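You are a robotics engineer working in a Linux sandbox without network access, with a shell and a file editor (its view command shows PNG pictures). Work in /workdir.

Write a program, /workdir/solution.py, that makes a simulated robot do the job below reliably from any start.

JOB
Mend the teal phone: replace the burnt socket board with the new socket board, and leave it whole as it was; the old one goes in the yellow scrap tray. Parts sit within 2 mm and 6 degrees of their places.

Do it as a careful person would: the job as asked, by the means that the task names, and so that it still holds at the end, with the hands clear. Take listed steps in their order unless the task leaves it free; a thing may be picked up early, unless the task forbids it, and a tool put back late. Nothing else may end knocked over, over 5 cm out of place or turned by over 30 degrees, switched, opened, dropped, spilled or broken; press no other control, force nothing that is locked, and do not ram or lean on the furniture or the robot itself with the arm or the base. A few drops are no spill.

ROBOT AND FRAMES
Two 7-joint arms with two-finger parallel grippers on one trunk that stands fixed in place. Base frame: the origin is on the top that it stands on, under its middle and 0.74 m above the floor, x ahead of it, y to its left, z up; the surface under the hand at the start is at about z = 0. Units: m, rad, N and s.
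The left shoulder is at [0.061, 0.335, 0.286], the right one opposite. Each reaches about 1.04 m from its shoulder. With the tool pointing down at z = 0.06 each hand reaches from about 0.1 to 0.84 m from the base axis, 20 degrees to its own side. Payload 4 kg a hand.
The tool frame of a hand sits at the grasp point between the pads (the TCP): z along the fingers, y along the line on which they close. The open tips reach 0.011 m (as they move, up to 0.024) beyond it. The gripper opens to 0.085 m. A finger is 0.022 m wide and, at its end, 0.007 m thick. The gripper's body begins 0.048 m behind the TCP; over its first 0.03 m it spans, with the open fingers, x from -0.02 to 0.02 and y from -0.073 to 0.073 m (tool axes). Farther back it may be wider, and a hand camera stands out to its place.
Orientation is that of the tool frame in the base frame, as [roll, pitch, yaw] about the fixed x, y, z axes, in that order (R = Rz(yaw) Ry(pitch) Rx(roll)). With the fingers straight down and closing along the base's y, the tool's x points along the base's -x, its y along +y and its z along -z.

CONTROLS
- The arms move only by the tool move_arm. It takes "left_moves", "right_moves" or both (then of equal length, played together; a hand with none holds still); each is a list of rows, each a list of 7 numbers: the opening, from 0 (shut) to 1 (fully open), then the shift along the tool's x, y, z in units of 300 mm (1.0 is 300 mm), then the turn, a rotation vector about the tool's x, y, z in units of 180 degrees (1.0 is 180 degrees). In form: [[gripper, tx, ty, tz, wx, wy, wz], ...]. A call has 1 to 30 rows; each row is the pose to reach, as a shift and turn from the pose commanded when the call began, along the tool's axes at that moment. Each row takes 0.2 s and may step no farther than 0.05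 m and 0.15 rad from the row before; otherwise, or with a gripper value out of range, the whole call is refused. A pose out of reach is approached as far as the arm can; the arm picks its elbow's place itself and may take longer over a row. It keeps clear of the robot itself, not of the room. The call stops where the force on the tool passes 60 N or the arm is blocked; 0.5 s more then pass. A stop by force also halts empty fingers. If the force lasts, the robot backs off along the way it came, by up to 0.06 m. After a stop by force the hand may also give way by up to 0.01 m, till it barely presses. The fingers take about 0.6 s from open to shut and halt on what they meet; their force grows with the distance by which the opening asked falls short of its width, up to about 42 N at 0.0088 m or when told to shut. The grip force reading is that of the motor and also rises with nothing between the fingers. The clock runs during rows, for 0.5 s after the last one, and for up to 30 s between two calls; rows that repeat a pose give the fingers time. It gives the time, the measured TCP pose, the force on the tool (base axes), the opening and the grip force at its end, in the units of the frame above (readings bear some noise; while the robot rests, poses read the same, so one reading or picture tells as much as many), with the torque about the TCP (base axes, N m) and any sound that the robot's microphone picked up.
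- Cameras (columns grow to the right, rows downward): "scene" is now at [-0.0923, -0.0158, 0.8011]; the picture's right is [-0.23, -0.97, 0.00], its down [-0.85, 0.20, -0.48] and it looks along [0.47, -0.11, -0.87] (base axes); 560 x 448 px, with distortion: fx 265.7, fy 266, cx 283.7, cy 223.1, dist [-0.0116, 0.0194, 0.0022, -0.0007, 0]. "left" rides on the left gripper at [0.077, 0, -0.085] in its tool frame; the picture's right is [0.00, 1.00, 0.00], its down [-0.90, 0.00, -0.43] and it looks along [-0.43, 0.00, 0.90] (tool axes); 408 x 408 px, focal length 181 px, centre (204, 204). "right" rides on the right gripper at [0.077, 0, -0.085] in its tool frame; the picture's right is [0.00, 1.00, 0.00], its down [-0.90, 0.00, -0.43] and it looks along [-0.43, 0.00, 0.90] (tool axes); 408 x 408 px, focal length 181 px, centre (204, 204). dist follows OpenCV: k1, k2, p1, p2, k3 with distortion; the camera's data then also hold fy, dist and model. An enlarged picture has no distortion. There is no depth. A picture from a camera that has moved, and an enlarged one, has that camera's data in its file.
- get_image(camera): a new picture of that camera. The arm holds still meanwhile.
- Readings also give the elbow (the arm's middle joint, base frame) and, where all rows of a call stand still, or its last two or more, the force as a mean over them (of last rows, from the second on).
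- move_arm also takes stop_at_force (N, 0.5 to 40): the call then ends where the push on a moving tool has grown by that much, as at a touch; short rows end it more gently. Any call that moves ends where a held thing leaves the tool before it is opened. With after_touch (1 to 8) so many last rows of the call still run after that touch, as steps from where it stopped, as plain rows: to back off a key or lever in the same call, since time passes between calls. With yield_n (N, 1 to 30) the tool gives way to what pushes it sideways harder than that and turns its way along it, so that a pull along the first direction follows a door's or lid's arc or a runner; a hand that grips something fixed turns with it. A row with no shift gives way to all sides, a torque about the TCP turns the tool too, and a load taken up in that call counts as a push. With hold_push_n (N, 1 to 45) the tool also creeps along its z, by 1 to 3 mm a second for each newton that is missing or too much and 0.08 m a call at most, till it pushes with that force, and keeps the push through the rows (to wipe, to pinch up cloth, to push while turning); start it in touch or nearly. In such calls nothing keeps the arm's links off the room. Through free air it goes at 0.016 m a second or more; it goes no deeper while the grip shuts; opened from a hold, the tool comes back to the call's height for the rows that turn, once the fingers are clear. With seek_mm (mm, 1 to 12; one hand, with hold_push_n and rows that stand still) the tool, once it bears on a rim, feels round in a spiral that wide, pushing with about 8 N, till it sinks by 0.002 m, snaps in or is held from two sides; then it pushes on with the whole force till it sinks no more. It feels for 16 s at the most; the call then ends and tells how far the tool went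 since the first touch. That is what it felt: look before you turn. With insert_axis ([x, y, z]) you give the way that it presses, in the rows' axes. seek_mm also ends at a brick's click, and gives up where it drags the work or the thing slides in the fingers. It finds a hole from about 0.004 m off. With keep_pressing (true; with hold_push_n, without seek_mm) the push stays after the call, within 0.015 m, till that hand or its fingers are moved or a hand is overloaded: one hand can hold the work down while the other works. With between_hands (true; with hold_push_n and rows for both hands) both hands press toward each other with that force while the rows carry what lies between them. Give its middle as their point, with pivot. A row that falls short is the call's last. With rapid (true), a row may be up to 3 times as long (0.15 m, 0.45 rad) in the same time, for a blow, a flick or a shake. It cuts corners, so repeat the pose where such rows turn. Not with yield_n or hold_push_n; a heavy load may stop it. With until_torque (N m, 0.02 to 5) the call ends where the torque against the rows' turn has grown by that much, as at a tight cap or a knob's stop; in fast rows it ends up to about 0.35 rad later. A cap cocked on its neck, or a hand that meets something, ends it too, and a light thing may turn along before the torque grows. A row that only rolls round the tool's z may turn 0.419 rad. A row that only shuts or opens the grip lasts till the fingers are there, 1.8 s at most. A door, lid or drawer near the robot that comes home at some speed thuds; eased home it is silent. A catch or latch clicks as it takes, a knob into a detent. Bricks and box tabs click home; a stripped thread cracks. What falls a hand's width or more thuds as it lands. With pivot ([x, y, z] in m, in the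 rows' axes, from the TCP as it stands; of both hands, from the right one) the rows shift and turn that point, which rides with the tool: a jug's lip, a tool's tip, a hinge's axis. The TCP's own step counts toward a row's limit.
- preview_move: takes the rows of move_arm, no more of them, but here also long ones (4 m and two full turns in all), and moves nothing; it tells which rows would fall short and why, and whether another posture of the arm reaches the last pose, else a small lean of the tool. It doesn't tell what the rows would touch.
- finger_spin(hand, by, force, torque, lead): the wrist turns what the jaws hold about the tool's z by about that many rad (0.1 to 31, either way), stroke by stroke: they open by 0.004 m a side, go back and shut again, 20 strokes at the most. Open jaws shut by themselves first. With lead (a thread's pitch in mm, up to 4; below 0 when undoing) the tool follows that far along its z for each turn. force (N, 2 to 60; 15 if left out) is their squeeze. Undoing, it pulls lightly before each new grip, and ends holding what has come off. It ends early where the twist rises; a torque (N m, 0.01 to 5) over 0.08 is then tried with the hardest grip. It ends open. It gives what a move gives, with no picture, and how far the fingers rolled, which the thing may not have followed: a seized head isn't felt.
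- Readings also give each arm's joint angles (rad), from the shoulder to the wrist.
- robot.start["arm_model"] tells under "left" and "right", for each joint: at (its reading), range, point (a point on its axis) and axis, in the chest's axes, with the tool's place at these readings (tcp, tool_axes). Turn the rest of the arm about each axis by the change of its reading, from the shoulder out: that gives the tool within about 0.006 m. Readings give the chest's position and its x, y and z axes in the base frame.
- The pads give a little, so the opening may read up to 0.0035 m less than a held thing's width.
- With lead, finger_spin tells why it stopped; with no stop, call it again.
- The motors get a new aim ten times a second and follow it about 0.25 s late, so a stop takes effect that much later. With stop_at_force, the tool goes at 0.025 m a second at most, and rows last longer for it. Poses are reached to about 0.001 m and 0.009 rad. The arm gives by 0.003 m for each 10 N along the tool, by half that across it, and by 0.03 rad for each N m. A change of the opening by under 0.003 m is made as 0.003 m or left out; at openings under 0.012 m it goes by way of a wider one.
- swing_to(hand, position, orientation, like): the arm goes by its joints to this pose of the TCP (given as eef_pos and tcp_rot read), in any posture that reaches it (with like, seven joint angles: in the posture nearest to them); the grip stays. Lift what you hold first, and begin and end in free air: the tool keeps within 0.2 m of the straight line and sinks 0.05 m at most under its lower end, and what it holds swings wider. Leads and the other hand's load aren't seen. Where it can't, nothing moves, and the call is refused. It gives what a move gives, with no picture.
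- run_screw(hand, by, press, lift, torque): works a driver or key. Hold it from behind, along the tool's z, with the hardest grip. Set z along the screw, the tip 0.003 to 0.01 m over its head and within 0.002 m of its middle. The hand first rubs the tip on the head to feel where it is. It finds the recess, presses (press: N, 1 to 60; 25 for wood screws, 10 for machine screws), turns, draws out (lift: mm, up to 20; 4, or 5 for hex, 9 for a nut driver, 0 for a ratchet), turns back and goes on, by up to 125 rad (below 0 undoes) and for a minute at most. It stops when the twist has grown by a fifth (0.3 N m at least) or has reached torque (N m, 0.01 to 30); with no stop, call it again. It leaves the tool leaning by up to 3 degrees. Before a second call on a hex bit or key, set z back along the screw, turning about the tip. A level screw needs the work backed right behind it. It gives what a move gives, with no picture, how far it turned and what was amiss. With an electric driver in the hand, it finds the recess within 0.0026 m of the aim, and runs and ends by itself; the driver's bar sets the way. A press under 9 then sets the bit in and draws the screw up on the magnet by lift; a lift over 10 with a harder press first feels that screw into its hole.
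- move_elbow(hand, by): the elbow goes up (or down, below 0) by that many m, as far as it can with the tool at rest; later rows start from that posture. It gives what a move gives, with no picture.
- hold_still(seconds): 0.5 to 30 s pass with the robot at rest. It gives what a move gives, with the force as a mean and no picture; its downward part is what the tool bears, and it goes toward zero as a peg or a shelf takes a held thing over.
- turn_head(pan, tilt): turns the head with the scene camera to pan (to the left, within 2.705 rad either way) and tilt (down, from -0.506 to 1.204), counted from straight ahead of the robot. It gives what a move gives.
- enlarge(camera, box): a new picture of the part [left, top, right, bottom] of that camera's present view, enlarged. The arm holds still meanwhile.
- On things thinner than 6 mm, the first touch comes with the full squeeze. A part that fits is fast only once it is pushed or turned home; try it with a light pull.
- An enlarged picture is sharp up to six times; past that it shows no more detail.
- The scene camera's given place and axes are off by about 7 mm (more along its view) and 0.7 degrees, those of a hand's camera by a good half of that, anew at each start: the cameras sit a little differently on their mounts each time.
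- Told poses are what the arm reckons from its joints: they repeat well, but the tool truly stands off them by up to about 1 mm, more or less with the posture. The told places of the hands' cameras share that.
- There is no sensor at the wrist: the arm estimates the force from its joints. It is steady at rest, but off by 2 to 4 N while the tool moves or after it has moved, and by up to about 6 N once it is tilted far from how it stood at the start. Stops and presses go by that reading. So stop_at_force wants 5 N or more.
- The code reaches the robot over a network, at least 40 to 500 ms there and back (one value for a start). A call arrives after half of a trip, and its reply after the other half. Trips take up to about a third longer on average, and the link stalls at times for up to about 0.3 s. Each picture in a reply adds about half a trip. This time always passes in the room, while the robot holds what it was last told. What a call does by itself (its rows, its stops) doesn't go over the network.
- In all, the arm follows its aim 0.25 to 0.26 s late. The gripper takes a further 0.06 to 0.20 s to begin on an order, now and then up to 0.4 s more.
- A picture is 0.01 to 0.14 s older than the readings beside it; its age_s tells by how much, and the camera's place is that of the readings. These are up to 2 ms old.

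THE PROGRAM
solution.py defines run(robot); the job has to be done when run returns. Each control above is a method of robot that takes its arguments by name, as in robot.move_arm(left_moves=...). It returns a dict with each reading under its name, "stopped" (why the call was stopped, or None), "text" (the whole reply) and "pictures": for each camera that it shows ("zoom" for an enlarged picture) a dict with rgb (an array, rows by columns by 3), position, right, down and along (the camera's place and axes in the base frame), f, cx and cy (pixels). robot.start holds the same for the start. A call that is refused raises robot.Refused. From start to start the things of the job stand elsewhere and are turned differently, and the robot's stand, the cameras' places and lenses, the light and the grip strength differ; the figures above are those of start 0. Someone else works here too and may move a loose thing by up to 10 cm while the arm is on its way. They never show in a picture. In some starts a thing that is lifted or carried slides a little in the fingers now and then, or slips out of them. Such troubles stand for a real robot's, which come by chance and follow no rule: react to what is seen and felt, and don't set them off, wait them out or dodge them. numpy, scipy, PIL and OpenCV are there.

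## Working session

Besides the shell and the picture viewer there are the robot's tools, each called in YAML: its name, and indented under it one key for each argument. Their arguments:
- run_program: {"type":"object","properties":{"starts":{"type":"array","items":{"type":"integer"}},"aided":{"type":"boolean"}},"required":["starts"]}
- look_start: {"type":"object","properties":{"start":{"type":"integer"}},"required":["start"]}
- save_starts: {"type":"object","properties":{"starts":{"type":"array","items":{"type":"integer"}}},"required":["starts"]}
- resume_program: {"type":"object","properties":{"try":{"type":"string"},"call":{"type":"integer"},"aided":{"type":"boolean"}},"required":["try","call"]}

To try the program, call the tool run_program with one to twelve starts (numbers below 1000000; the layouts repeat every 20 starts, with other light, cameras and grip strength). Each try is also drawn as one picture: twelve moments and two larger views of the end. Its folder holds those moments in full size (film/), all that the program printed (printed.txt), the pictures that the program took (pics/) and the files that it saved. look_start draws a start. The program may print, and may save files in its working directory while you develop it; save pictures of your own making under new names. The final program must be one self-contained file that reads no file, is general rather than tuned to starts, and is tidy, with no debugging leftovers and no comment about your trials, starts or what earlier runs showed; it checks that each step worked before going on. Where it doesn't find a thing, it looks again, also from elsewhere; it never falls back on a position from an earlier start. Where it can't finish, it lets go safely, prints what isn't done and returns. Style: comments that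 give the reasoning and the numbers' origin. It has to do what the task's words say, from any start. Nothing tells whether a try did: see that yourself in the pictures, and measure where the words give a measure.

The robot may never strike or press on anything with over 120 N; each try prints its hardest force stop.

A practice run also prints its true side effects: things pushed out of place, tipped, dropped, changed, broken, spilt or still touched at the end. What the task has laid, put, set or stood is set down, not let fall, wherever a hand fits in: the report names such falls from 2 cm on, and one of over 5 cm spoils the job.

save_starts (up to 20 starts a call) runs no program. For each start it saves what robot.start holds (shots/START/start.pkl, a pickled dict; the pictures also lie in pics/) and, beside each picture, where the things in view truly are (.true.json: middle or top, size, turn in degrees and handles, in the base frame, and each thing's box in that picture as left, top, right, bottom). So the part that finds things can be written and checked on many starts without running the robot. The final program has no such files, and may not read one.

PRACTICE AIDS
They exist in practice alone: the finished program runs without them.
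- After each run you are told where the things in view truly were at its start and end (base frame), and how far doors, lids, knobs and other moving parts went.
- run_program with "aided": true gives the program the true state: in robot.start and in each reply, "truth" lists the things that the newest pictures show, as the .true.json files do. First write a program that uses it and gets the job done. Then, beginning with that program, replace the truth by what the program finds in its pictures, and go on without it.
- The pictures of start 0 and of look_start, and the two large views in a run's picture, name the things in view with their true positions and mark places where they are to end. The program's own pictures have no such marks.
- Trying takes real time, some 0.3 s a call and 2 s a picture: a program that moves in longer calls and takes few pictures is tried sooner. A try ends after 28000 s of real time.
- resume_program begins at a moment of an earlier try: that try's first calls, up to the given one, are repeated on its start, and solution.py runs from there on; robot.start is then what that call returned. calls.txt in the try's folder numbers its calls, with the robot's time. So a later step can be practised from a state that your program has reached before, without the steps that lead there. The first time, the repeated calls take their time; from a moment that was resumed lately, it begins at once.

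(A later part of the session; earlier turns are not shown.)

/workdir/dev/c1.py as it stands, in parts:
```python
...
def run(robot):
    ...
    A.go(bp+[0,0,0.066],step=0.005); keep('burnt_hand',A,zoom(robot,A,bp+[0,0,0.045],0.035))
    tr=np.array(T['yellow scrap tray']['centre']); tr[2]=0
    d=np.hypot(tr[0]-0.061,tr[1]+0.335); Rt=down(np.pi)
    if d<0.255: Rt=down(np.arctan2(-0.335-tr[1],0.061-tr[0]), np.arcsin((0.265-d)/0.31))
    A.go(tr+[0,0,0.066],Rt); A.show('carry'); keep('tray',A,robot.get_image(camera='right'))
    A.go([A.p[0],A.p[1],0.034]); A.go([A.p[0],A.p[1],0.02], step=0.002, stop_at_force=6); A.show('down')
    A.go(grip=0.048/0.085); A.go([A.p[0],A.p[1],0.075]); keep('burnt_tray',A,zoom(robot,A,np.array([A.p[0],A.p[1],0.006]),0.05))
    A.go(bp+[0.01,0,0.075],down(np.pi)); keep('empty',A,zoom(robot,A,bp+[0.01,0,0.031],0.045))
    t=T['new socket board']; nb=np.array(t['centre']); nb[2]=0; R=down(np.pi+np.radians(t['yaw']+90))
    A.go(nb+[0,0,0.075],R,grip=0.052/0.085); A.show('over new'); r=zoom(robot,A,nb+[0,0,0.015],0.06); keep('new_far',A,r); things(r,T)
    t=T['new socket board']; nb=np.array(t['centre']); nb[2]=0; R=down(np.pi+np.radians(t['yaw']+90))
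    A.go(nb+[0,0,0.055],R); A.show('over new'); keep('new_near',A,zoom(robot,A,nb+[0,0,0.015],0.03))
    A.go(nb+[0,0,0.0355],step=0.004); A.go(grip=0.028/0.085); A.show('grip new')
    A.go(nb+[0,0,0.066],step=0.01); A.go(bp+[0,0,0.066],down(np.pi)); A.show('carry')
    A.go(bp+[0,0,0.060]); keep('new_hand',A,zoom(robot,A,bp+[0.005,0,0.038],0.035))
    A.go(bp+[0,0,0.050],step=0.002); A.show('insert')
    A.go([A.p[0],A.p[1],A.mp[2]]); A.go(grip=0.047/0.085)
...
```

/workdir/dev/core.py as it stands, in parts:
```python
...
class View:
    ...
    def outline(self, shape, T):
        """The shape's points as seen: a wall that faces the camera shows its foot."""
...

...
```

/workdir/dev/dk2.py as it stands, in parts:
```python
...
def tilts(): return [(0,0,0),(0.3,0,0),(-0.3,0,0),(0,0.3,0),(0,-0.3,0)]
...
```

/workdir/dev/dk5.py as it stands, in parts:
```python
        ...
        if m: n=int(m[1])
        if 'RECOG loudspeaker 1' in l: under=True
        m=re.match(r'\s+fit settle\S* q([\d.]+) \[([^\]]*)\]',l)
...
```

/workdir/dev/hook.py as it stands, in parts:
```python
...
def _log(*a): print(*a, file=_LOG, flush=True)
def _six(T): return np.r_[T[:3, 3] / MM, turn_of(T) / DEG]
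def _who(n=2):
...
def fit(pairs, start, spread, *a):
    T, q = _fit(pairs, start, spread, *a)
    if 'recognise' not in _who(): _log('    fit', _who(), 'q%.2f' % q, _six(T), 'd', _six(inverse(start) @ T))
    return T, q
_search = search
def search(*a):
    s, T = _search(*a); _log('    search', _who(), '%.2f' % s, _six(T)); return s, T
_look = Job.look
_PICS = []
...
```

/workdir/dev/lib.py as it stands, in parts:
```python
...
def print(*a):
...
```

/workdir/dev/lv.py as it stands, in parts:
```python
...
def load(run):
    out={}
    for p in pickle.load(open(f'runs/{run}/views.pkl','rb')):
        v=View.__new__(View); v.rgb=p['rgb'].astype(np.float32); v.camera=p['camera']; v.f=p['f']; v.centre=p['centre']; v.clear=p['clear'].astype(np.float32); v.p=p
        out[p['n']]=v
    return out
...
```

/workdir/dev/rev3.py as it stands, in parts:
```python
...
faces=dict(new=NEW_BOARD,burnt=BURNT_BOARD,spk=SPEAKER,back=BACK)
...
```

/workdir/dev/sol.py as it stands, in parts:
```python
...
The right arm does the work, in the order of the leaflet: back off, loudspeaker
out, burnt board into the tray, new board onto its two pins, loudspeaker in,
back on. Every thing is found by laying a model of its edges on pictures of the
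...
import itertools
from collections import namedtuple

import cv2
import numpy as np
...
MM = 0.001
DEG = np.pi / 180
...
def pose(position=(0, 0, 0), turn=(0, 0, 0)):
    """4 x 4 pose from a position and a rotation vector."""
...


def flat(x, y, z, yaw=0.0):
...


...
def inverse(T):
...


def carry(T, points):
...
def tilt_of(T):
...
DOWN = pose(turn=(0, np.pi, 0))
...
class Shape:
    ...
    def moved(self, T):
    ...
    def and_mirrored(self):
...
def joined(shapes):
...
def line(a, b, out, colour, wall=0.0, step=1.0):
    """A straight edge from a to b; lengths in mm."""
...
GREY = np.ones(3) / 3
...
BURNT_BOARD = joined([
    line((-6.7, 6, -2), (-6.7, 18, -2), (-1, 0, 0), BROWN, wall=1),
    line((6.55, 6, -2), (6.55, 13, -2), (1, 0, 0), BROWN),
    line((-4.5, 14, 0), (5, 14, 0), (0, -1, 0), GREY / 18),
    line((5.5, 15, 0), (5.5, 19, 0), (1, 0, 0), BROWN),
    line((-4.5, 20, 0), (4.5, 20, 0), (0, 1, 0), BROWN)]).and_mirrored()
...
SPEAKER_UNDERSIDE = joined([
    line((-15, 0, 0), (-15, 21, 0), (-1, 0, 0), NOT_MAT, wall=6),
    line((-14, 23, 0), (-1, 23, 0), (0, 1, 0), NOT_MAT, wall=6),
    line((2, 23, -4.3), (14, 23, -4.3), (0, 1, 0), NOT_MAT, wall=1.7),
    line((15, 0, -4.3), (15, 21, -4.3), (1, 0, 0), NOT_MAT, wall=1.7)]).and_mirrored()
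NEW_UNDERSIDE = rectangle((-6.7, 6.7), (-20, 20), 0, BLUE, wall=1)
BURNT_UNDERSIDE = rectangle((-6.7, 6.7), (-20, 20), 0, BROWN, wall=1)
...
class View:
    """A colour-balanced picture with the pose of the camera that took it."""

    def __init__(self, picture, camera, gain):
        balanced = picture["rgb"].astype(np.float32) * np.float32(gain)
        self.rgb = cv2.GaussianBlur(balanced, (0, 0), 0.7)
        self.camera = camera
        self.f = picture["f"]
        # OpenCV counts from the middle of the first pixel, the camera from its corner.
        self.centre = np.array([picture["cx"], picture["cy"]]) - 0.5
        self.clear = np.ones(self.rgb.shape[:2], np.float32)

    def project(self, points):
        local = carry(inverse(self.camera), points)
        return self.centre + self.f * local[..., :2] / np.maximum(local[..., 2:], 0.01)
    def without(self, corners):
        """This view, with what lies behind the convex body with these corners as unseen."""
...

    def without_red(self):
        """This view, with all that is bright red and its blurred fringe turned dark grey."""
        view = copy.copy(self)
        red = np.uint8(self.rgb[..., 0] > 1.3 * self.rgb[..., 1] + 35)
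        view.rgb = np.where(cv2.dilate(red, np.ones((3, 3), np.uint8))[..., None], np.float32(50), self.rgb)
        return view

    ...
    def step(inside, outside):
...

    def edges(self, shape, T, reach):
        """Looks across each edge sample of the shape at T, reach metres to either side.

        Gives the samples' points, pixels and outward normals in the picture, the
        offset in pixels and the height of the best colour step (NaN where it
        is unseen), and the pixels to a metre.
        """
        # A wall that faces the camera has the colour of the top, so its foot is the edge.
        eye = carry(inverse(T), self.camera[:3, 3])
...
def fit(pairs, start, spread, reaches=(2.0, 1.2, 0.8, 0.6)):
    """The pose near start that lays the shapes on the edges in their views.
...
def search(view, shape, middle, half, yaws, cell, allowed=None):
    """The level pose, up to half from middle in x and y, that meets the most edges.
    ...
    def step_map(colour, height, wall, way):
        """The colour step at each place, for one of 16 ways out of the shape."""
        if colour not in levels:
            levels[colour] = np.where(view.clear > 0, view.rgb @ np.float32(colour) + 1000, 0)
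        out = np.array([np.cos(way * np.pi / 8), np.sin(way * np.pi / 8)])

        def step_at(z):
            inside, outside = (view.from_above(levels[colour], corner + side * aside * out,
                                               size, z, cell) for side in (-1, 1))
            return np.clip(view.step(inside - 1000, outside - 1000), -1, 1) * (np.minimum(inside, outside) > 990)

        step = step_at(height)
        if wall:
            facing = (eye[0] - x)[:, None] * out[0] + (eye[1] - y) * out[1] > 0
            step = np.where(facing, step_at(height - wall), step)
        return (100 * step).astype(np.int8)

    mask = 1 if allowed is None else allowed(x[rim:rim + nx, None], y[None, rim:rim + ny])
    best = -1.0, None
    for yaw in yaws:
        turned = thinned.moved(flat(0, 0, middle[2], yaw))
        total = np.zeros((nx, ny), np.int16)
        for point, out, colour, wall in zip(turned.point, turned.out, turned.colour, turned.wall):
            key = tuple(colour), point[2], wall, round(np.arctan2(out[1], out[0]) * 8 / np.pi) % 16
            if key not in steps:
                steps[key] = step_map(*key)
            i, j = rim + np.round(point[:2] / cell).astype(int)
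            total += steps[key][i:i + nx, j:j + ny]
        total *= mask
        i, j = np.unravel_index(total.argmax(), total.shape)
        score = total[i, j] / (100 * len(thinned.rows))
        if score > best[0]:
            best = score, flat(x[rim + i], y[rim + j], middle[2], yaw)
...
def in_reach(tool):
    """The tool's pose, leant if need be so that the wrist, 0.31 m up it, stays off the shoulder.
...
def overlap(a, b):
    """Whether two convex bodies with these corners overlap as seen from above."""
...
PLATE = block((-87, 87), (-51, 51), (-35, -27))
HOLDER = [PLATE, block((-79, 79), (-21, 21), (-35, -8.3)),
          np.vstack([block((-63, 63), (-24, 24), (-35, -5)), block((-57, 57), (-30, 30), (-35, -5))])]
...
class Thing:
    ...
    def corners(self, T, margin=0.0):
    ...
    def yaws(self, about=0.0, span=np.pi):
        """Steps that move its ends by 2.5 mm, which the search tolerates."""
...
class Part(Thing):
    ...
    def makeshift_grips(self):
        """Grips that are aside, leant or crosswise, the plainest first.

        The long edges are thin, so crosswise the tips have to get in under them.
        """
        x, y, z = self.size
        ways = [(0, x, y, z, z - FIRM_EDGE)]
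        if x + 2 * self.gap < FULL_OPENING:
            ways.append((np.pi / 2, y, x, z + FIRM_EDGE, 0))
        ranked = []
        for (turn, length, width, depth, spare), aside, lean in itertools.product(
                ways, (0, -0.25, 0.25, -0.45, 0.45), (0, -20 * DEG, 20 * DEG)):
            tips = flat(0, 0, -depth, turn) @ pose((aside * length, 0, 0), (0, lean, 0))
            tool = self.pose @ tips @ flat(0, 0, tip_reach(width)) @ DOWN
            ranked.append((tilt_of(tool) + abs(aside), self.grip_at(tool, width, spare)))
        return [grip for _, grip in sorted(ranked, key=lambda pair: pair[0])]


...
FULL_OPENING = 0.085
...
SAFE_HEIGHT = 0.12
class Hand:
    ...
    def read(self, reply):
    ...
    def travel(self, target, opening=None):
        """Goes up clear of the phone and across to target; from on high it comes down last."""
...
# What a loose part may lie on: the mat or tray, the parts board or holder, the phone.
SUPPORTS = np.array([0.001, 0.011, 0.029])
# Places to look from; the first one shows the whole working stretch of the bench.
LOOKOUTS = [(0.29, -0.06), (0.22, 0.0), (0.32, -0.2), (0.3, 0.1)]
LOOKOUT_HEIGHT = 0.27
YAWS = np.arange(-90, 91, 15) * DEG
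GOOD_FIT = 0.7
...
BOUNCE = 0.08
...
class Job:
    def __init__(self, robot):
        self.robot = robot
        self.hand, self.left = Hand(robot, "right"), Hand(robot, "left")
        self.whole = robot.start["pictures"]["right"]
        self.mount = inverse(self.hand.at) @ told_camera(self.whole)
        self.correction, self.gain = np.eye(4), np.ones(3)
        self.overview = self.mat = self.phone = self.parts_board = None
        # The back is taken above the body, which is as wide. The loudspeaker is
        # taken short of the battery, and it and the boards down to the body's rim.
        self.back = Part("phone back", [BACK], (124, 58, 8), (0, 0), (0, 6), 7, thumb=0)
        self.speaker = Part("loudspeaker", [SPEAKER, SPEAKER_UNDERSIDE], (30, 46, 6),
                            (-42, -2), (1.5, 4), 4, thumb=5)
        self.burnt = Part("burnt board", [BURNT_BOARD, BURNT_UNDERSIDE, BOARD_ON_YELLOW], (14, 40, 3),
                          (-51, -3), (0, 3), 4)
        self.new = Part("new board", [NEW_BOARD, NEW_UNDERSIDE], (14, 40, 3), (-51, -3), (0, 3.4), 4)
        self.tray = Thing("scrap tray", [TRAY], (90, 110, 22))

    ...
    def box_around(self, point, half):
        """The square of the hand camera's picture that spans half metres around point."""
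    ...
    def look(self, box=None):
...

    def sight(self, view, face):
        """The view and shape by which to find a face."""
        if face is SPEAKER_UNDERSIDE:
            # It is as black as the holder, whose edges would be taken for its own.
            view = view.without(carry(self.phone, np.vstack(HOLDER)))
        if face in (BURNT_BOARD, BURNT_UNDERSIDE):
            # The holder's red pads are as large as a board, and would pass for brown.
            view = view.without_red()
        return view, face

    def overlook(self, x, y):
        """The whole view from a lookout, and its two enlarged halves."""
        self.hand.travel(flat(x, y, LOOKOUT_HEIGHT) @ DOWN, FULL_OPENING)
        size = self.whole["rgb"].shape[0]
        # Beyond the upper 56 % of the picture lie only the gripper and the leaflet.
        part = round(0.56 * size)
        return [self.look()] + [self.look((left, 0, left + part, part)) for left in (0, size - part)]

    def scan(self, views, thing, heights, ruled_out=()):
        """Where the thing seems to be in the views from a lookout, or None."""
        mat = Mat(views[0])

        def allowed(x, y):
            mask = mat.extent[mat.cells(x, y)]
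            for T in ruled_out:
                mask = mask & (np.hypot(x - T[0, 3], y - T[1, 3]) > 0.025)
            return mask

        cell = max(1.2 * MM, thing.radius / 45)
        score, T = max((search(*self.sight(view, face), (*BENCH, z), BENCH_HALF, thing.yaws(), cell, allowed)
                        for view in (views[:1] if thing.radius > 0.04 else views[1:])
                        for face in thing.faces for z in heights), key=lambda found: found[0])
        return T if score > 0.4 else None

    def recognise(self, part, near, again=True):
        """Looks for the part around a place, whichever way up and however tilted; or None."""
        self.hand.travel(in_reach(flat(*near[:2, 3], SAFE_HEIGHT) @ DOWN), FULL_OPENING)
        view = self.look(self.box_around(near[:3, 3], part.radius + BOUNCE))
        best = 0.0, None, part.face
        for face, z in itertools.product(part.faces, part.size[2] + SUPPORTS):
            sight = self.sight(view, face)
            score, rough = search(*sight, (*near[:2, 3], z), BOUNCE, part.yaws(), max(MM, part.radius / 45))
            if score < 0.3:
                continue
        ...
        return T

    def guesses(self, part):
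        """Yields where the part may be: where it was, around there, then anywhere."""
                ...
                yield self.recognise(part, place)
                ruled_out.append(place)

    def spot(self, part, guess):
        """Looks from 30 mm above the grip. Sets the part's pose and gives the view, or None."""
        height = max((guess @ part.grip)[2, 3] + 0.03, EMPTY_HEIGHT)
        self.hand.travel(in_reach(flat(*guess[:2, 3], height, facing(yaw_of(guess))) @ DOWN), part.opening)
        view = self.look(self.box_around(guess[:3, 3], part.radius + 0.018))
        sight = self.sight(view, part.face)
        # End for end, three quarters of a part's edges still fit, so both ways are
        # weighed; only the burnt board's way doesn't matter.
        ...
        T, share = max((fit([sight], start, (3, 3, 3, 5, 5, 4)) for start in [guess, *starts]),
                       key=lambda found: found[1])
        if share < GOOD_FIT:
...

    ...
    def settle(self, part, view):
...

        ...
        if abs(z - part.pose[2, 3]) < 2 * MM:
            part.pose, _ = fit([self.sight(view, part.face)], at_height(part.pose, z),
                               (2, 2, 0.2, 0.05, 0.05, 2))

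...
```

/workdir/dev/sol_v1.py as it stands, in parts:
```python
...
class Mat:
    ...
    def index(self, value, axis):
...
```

```bash
cd /workdir; python - <<'EOF'
s=open('dev/sol.py').read()
def rep(old,new,n=1):
    global s
    assert s.count(old)==n,(s.count(old),old)
    s=s.replace(old,new)
def between(a,b,new):
    global s
    i=s.index(a); j=s.index(b,i); s=s[:i]+new+s[j:]

rep("""NEW_UNDERSIDE = rectangle""","""# On the black holder, the step across that face is the plainest of its edges.
SPEAKER_IN_THE_DARK = joined([
    line((-15, 0, 0), (-15, 21, 0), (-1, 0, 0), GREY, step=1.5),
    line((-14, 23, 0), (-1, 23, 0), (0, 1, 0), GREY),
    line((-0.2, 0, 0), (-0.2, 21, 0), (1, 0, 0), GREY, step=1.5),
    line((1, 23, -4.3), (14, 23, -4.3), (0, 1, 0), GREY),
    line((15, 0, -4.3), (15, 21, -4.3), (1, 0, 0), GREY, step=1.5)]).and_mirrored()
NEW_UNDERSIDE = rectangle""")
rep('''    """A colour-balanced picture with the pose of the camera that took it."""
''','''    """A colour-balanced picture with the pose of the camera that took it.

    clear marks the pixels that count as seen, middles those at which a thing's middle
    may be, and step tells how much of an edge lies between an inner and an outer level.
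    """
''')
rep("""        self.clear = np.ones(self.rgb.shape[:2], np.float32)
""","""        self.clear = self.middles = np.ones(self.rgb.shape[:2], np.float32)
        self.step = np.subtract
""")
between("    def without_red(self):","    def edges(self",'''    def for_brown(self):
        """This view with the mat no bluer than black things, and red and yellow as unseen.

        In those two, blue is under 0.36 of red; in the burnt board it is over 0.48.
        """
        view = copy.copy(self)
        red, green, blue = cv2.split(self.rgb)
        view.rgb = np.dstack([red, green, np.minimum(blue, red + 5)])
        view.clear = self.clear * cv2.erode(np.float32(blue > 0.42 * red), np.ones((5, 5)))
        return view

    def for_black(self):
        """This view for black on black, where only light and shade tell an edge.

        A step of 15 % either way counts in full, if its inner side is under grey level 80.
        The thing's middle has 10 mm of black around it, which rules out the phone's seats.
        """
        view = copy.copy(self)
        grey = cv2.GaussianBlur(self.rgb.mean(2), (0, 0), 0.7)
        view.rgb = np.dstack([np.log((grey + 5) / 85) / 0.15] * 3)
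        view.step = lambda inner, outer: abs(inner - outer) - 10 * np.maximum(inner, 0)
        black = np.uint8((grey < 80) & (np.ptp(self.rgb, axis=2) < 22))
        view.middles = np.float32(cv2.distanceTransform(black, cv2.DIST_L2, 3)
                                  > 10 * MM * self.f / self.camera[2, 3])
        return view

    def from_above(self, image, corner, size, z, cell, beyond=0):
        """A top view of the image for things at height z: rows along x, columns along y."""
        lens = np.array([[self.f, 0, self.centre[0]], [0, self.f, self.centre[1]], [0, 0, 1]])
        plane = np.array([[0, cell, corner[0]], [cell, 0, corner[1]], [0, 0, z], [0, 0, 1]])
        return cv2.warpPerspective(image, lens @ inverse(self.camera)[:3] @ plane,
                                   (int(size[1]), int(size[0])), borderValue=beyond,
                                   flags=cv2.INTER_LINEAR | cv2.WARP_INVERSE_MAP)

''')
rep("view.rgb @ np.float32(colour) + 1000, 0)","view.rgb @ np.float32(colour), np.nan)")
between("            inside, outside = (view.from_above","        step = step_at(height)","""            inner, outer = (view.from_above(levels[colour], corner + side * aside * out,
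                                            size, z, cell, np.nan) for side in (-1, 1))
            return np.nan_to_num(np.clip(view.step(inner, outer), -1, 1))

""")
rep("""    mask = 1 if allowed is None else allowed(x[rim:rim + nx, None], y[None, rim:rim + ny])
""","""    mask = view.from_above(view.middles, corner + rim * cell, (nx, ny), middle[2], cell, 1) > 0.5
    if allowed is not None:
        mask &= allowed(x[rim:rim + nx, None], y[None, rim:rim + ny])
""")
rep("""        turned = thinned.moved(flat(0, 0, middle[2], yaw))
""","""        turned = thinned.moved(flat(0, 0, 0, yaw))
""")
rep("""            key = tuple(colour), point[2], wall, round(np.arctan2(out[1], out[0]) * 8 / np.pi) % 16
""","""            way = round(np.arctan2(out[1], out[0]) * 8 / np.pi) % 16
            key = tuple(colour), middle[2] + round(point[2], 3), wall, way
""")
rep("""SUPPORTS = np.array([0.001, 0.011, 0.029])
""","""SUPPORTS = np.array([0.001, 0.011, 0.029])
# It may also lean on them. The search is given four steep leans, and the fit four slight tilts.
TILTS = np.array([(0, 0, 0), (1, 0, 0), (-1, 0, 0), (0, 1, 0), (0, -1, 0)]) * 17 * DEG
RESTS = [(z, np.eye(4)) for z in SUPPORTS] + [(0.014, pose(turn=1.8 * tilt)) for tilt in TILTS[1:]]
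""")
between("    def sight(self, view, face):","    def overlook(",'''    def sight(self, view, face, near=None):
        """The view and shape by which to find a face, around the pose near or anywhere."""
        if face is SPEAKER_UNDERSIDE:
            # It is as black as the holder, whose edges would be taken for its outline.
            if near is not None and overlap(self.speaker.corners(near), carry(self.phone, PLATE)):
                return view.for_black(), SPEAKER_IN_THE_DARK
            return view.without(carry(self.phone, np.vstack(HOLDER))), face
        return view.for_brown() if face in (BURNT_BOARD, BURNT_UNDERSIDE) else view, face

''')
between("    def recognise(self","    def guesses(",'''    def matches(self, part, near):
        """Looks around near. Yields (merit, pose, face) for each way in which the part fits there."""
        self.hand.travel(in_reach(flat(*near[:2, 3], SAFE_HEIGHT) @ DOWN), FULL_OPENING)
        picture = self.look(self.box_around(near[:3, 3], part.radius + BOUNCE))
        for face, (z, lean) in itertools.product(part.faces, RESTS):
            view, shape = self.sight(picture, face, near)
            score, rough = search(view, shape.moved(lean), (*near[:2, 3], z + part.size[2]), BOUNCE,
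                                  part.yaws(), max(MM, part.radius / 45))
            if score < 0.3:
                continue
            for turn, tilt in itertools.product((0, np.pi), TILTS):
                T, share = fit([(view, shape)], rough @ lean @ flat(0, 0, 0, turn) @ pose(turn=tilt),
                               (5, 5, 5, 12, 12, 8), (4, 3, 2, 1.5, 1, 0.8, 0.6))
                if share > GOOD_FIT:
                    # An underside is a bare outline, which the top face has as well.
                    yield share + 0.2 * (face is part.faces[0]), T, face

    def recognise(self, part, near):
        """The part's pose around a place, whichever way up and however tilted; or None."""
        best = max(self.matches(part, near), key=itemgetter(0), default=None)
        if best is None:
            return None
        if np.linalg.norm(best[1][:2, 3] - near[:2, 3]) > 0.6 * BOUNCE:
            # At the rim of the view, its true face may have been cut off.
            best = max([best, *self.matches(part, best[1])], key=itemgetter(0))
        _, T, part.face = best
        return T

''')
rep("from collections import namedtuple\n","from collections import namedtuple\nfrom operator import itemgetter\n")
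s=s.replace("key=lambda found: found[0]","key=itemgetter(0)").replace("key=lambda found: found[1]","key=itemgetter(1)").replace("key=lambda pair: pair[0]","key=itemgetter(0)")
rep("""                ruled_out.append(place)
""","""                ruled_out.append(place)
        if part is self.speaker:
            # From afar it can't be told from the holder.
            for x in (-0.04, 0.04):
                yield self.recognise(part, self.phone @ flat(x, 0, 0))
""")
rep("""        view = self.look(self.box_around(guess[:3, 3], part.radius + 0.018))
        sight = self.sight(view, part.face)""","""        view = self.look(self.box_around(guess[:3, 3], part.radius + 0.018))
        sight = self.sight(view, part.face, guess)""")
rep("fit([self.sight(view, part.face)], at_height","fit([self.sight(view, part.face, part.pose)], at_height")
rep("        sight = self.sight(view, part.face)\n","        sight = self.sight(view, part.face, expected)\n")
open('dev/sol.py','w').write(s)
h=open('dev/hook.py').read()
h=h.replace("if 'recognise' not in _who():","if 'matches' not in _who():").replace("s, T = _search(*a); _log(","s, T = _search(*a)\n    if 'matches' not in _who(): _log(").replace("_six(T)); return s, T","_six(T))\n    return s, T")
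open('dev/hook.py','w').write(h)
l=open('dev/lv.py').read().replace("v.p=p","v.p=p; v.middles=np.ones_like(v.clear); v.step=np.subtract")
open('dev/lv.py','w').write(l)
EOF
grep -n '_search' -A3 dev/hook.py; cat dev/o2.py
```

```text
38:_search = search
39-def search(*a):
40:    s, T = _search(*a)
41-    if 'matches' not in _who(): _log('    search', _who(), '%.2f' % s, _six(T))
42-    return s, T
43-_look = Job.look
# offline: recognise + grips + drag on the first view after each emulated drop
from lv import *
import time,re,ast
class R: start=pickle.load(open('shots/0/start.pkl','rb'))
for run in sys.argv[1:]:
    V=load(run); st=pickle.load(open(f'runs/{run}/state.pkl','rb')); L=open(f'runs/{run}/log.txt').read().split('\n')
    for i,l in enumerate(L):
        if not l.startswith('==== DROP'): continue
        name=l[10:l.index(' at ')]; c,yaw,tilt=ast.literal_eval(l[l.index('[(') :].replace('np.float64',''))[0]; c=np.array(c)
        n=next(int(m.split()[0]) for m in L[i:] if ' PIC ' in m)
        j=Job(R); j.phone=V[n].p['phone']; j.look=lambda b:V[n]; j.box_around=lambda *a:None
        j.hand.travel=lambda *a:None; j.hand.lower=lambda *a:print('tips %.0f'%((a[0]-tip_reach(0))/MM),end=' ') or 0; j.hand.shift=lambda *a,**k:None
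        j.mat=Mat.__new__(Mat); vars(j.mat).update(st['mat'])
        part={p.name:p for p in (j.back,j.speaker,j.burnt,j.new)}[name]
        for m in L[:i]:
            if m.startswith('      truth'):
                nm=m[12:m.index(' [')]; cc=ast.literal_eval(m[m.index('['):m.index(']')+1]); yw=float(m.split()[-2])
                p=j.back if 'back' in nm else j.speaker if 'speaker' in nm else j.burnt if 'burnt' in nm else j.new if 'new' in nm else j.tray if 'tray' in nm else None
                if p: p.pose=flat(cc[0],cc[1],cc[2]+p.size[2]/2,np.radians(yw+90))
        t0=time.time()
        T=j.recognise(part,V[n].p['at'],again=False)
        if T is None: print(run[4:],n,name,'NONE',c,tilt); continue
        part.pose=T; m=carry(T,(0,0,-part.size[2]/2)); t1=time.time()
        d=j.relief(part); g=[x for x in [part.planned_grip(),*part.makeshift_grips()] if j.has_room(part,x,d)]; t2=time.time()
        print(run[4:],n,name,'face',part.faces.index(part.face),'err',((m-c)/MM).round(),'tilt %.0f/%d'%(tilt_of(T)/DEG,tilt),'%.1f %.2fs'%(t1-t0,t2-t1),len(g),[(six(inverse(T)@t@DOWN).round()[[0,1,4,5]].tolist(),w) for t,w,_ in g[:1]],end=' ')
        j.wipe(part,d); print('drag',((part.pose-T)[:2,3]/MM).round())
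```

```bash
cd /workdir; export PYTHONPATH=dev:$PYTHONPATH; cat > dev/o3.py <<'EOF'
# offline: matches on every saved recognise view that has the truth beside it
from lv import *
import time,re,ast,os,glob
class R: start=pickle.load(open('shots/0/start.pkl','rb'))
KEY={'phone back':'back','loudspeaker':'speaker','burnt board':'burnt','new board':'new socket'}
tot=0;t0=time.time()
for d in [d for a in sys.argv[1:] for d in sorted(glob.glob('runs/'+a))]:
    run=d[5:]
    if not os.path.exists(d+'/views.pkl'): continue
    V=load(run); L=open(d+'/log.txt').read().split('\n'); seen=set()
    for i,l in enumerate(L):
        if ' PIC recognise' not in l and ' PIC matches' not in l: continue
        n=int(l.split()[0]); rec=next((m for m in L[i:] if 'RECOG' in m),None)
        name=next(k for k in KEY if k in rec)
        tr=[m for m in itertools.takewhile(lambda m:m.startswith('      truth'),L[i+1:]) if KEY[name] in m[:m.index('[')]]
        if not L[i+1].startswith('      truth'): continue
        v=V[n]; near=flat(*v.p['at'][:2,3],0.006)
        key=(name,tr[0] if tr else None,tuple(np.round(near[:2,3]/0.01)))
        if key in seen: continue
        seen.add(key)
        j=Job(R); j.phone=v.p['phone']; j.look=lambda b:v; j.box_around=lambda *a:None; j.hand.travel=lambda *a:None
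        if j.phone is None: continue
        part={p.name:p for p in (j.back,j.speaker,j.burnt,j.new)}[name]
        best=max(j.matches(part,near),key=itemgetter(0),default=None); tot+=1
        if tr:
            m=tr[0]; c=np.array(ast.literal_eval(m[m.index('['):m.index(']')+1])); yw,tilt=map(float,m.split()[-2:]); far=np.abs(c-near[:3,3])[:2].max()
        else: far=9;c=None;tilt=0
        if best is None:
            if far<0.08: print(run,n,name,'NONE',c,tilt,'far %.0f'%(far/MM),'| was',rec[10+len(name):70])
            continue
        q,T,face=best; f=[k for k,x in enumerate(part.faces) if x is face][0]
        e=(carry(T,(0,0,-part.size[2]/2))-c)/MM if c is not None else np.full(3,999.)
        if np.linalg.norm(e)>6 or (f<2 and (f==1)!=(tilt>90)) or abs(tilt_of(T)/DEG-min(tilt,180-tilt))>14:
            print(run,n,name,'face',f,'q%.2f'%q,'err',e.round(),'tilt %.0f/%d'%(tilt_of(T)/DEG,tilt),'far %.0f'%(far/MM),'| was',re.sub(' +',' ',rec[10+len(name):])[:60],flush=True)
print(tot,'views',(time.time()-t0)/max(tot,1))
EOF
export OMP_NUM_THREADS=1; (timeout 560 python dev/o3.py '029*' '030*' '031*' > /tmp/o3a.txt 2>&1 &) ; timeout 560 python dev/o3.py '032*' '033*' > /tmp/o3b.txt 2>&1; sleep 5; cat /tmp/o3a.txt /tmp/o3b.txt
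```

```text
030_start1 228 new board face 0 q1.03 err [ 1.  0. -6.] tilt 12/0 far 4 | was  0 [260.58 65.03 -1.88 5.08 11.34 -25.38]
030_start1 242 new board face 0 q1.07 err [ 2. -0. -6.] tilt 1/0 far 15 | was  0 [266.88 79.72 -0.87 -0.66 1.52 -26.42]
030_start1 319 new board face 0 q1.10 err [ 1. -0. -6.] tilt 5/0 far 10 | was  0 [268.84 79.8 -0.9 1.01 1.63 -27.32]
030_start2 39 phone back face 0 q1.09 err [ 3.  3. -5.] tilt 13/10 far 58 | was  0 [314.38 -73.47 14.16 -11.53 0.39 -0.42]
031_start1 144 burnt board face 0 q1.09 err [-3. -1.  9.] tilt 15/0 far 33 | was  0 [168.86 -29.01 23.42 -5.79 27.05 167.03]
031_start17 142 new board face 0 q1.15 err [-3. -1.  6.] tilt 6/0 far 9 | was  0 [261.68 -13.51 7.1 5.17 2.46 94.97]
97 views 4.871068743086353
032_start2 39 phone back face 0 q1.10 err [ 3.  3. -5.] tilt 10/9 far 62 | was  0 [306.65 -68.95 13.51 -9.04 0.8 4.94]
032_start8 128 burnt board face 1 q1.00 err [ 1.  1. -7.] tilt 9/180 far 26 | was  1 [213.25 -87.39 3.73 -1.17 -4.3 -53.16]
032_start8 166 burnt board face 1 q1.00 err [ 2.  0. -9.] tilt 5/180 far 7 | was  1 [ 208.47 -132.78 3.52 -0.68 -0.33 -83.95]
033_start8 39 phone back face 0 q1.09 err [ 3. -1. -6.] tilt 6/9 far 28 | was  0 [ 327.29 -157.74 6.65 6.05 -1.43 6.2 ]
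```

```bash
cd /workdir; export PYTHONPATH=dev:$PYTHONPATH; export OMP_NUM_THREADS=1; (timeout 560 python dev/o3.py '033_start9' '033_start19' > /tmp/o3a.txt 2>&1 &) ; timeout 560 python dev/o3.py '033_start8' > /tmp/o3b.txt 2>&1; sleep 30; cat /tmp/o3a.txt /tmp/o3b.txt; grep -c truth runs/033_start8/log.txt
```

```text
033_start8 39 phone back face 0 q1.09 err [ 3. -1. -6.] tilt 6/9 far 28 | was  0 [ 327.29 -157.74 6.65 6.05 -1.43 6.2 ]
11 views 5.083286307074807
365
```

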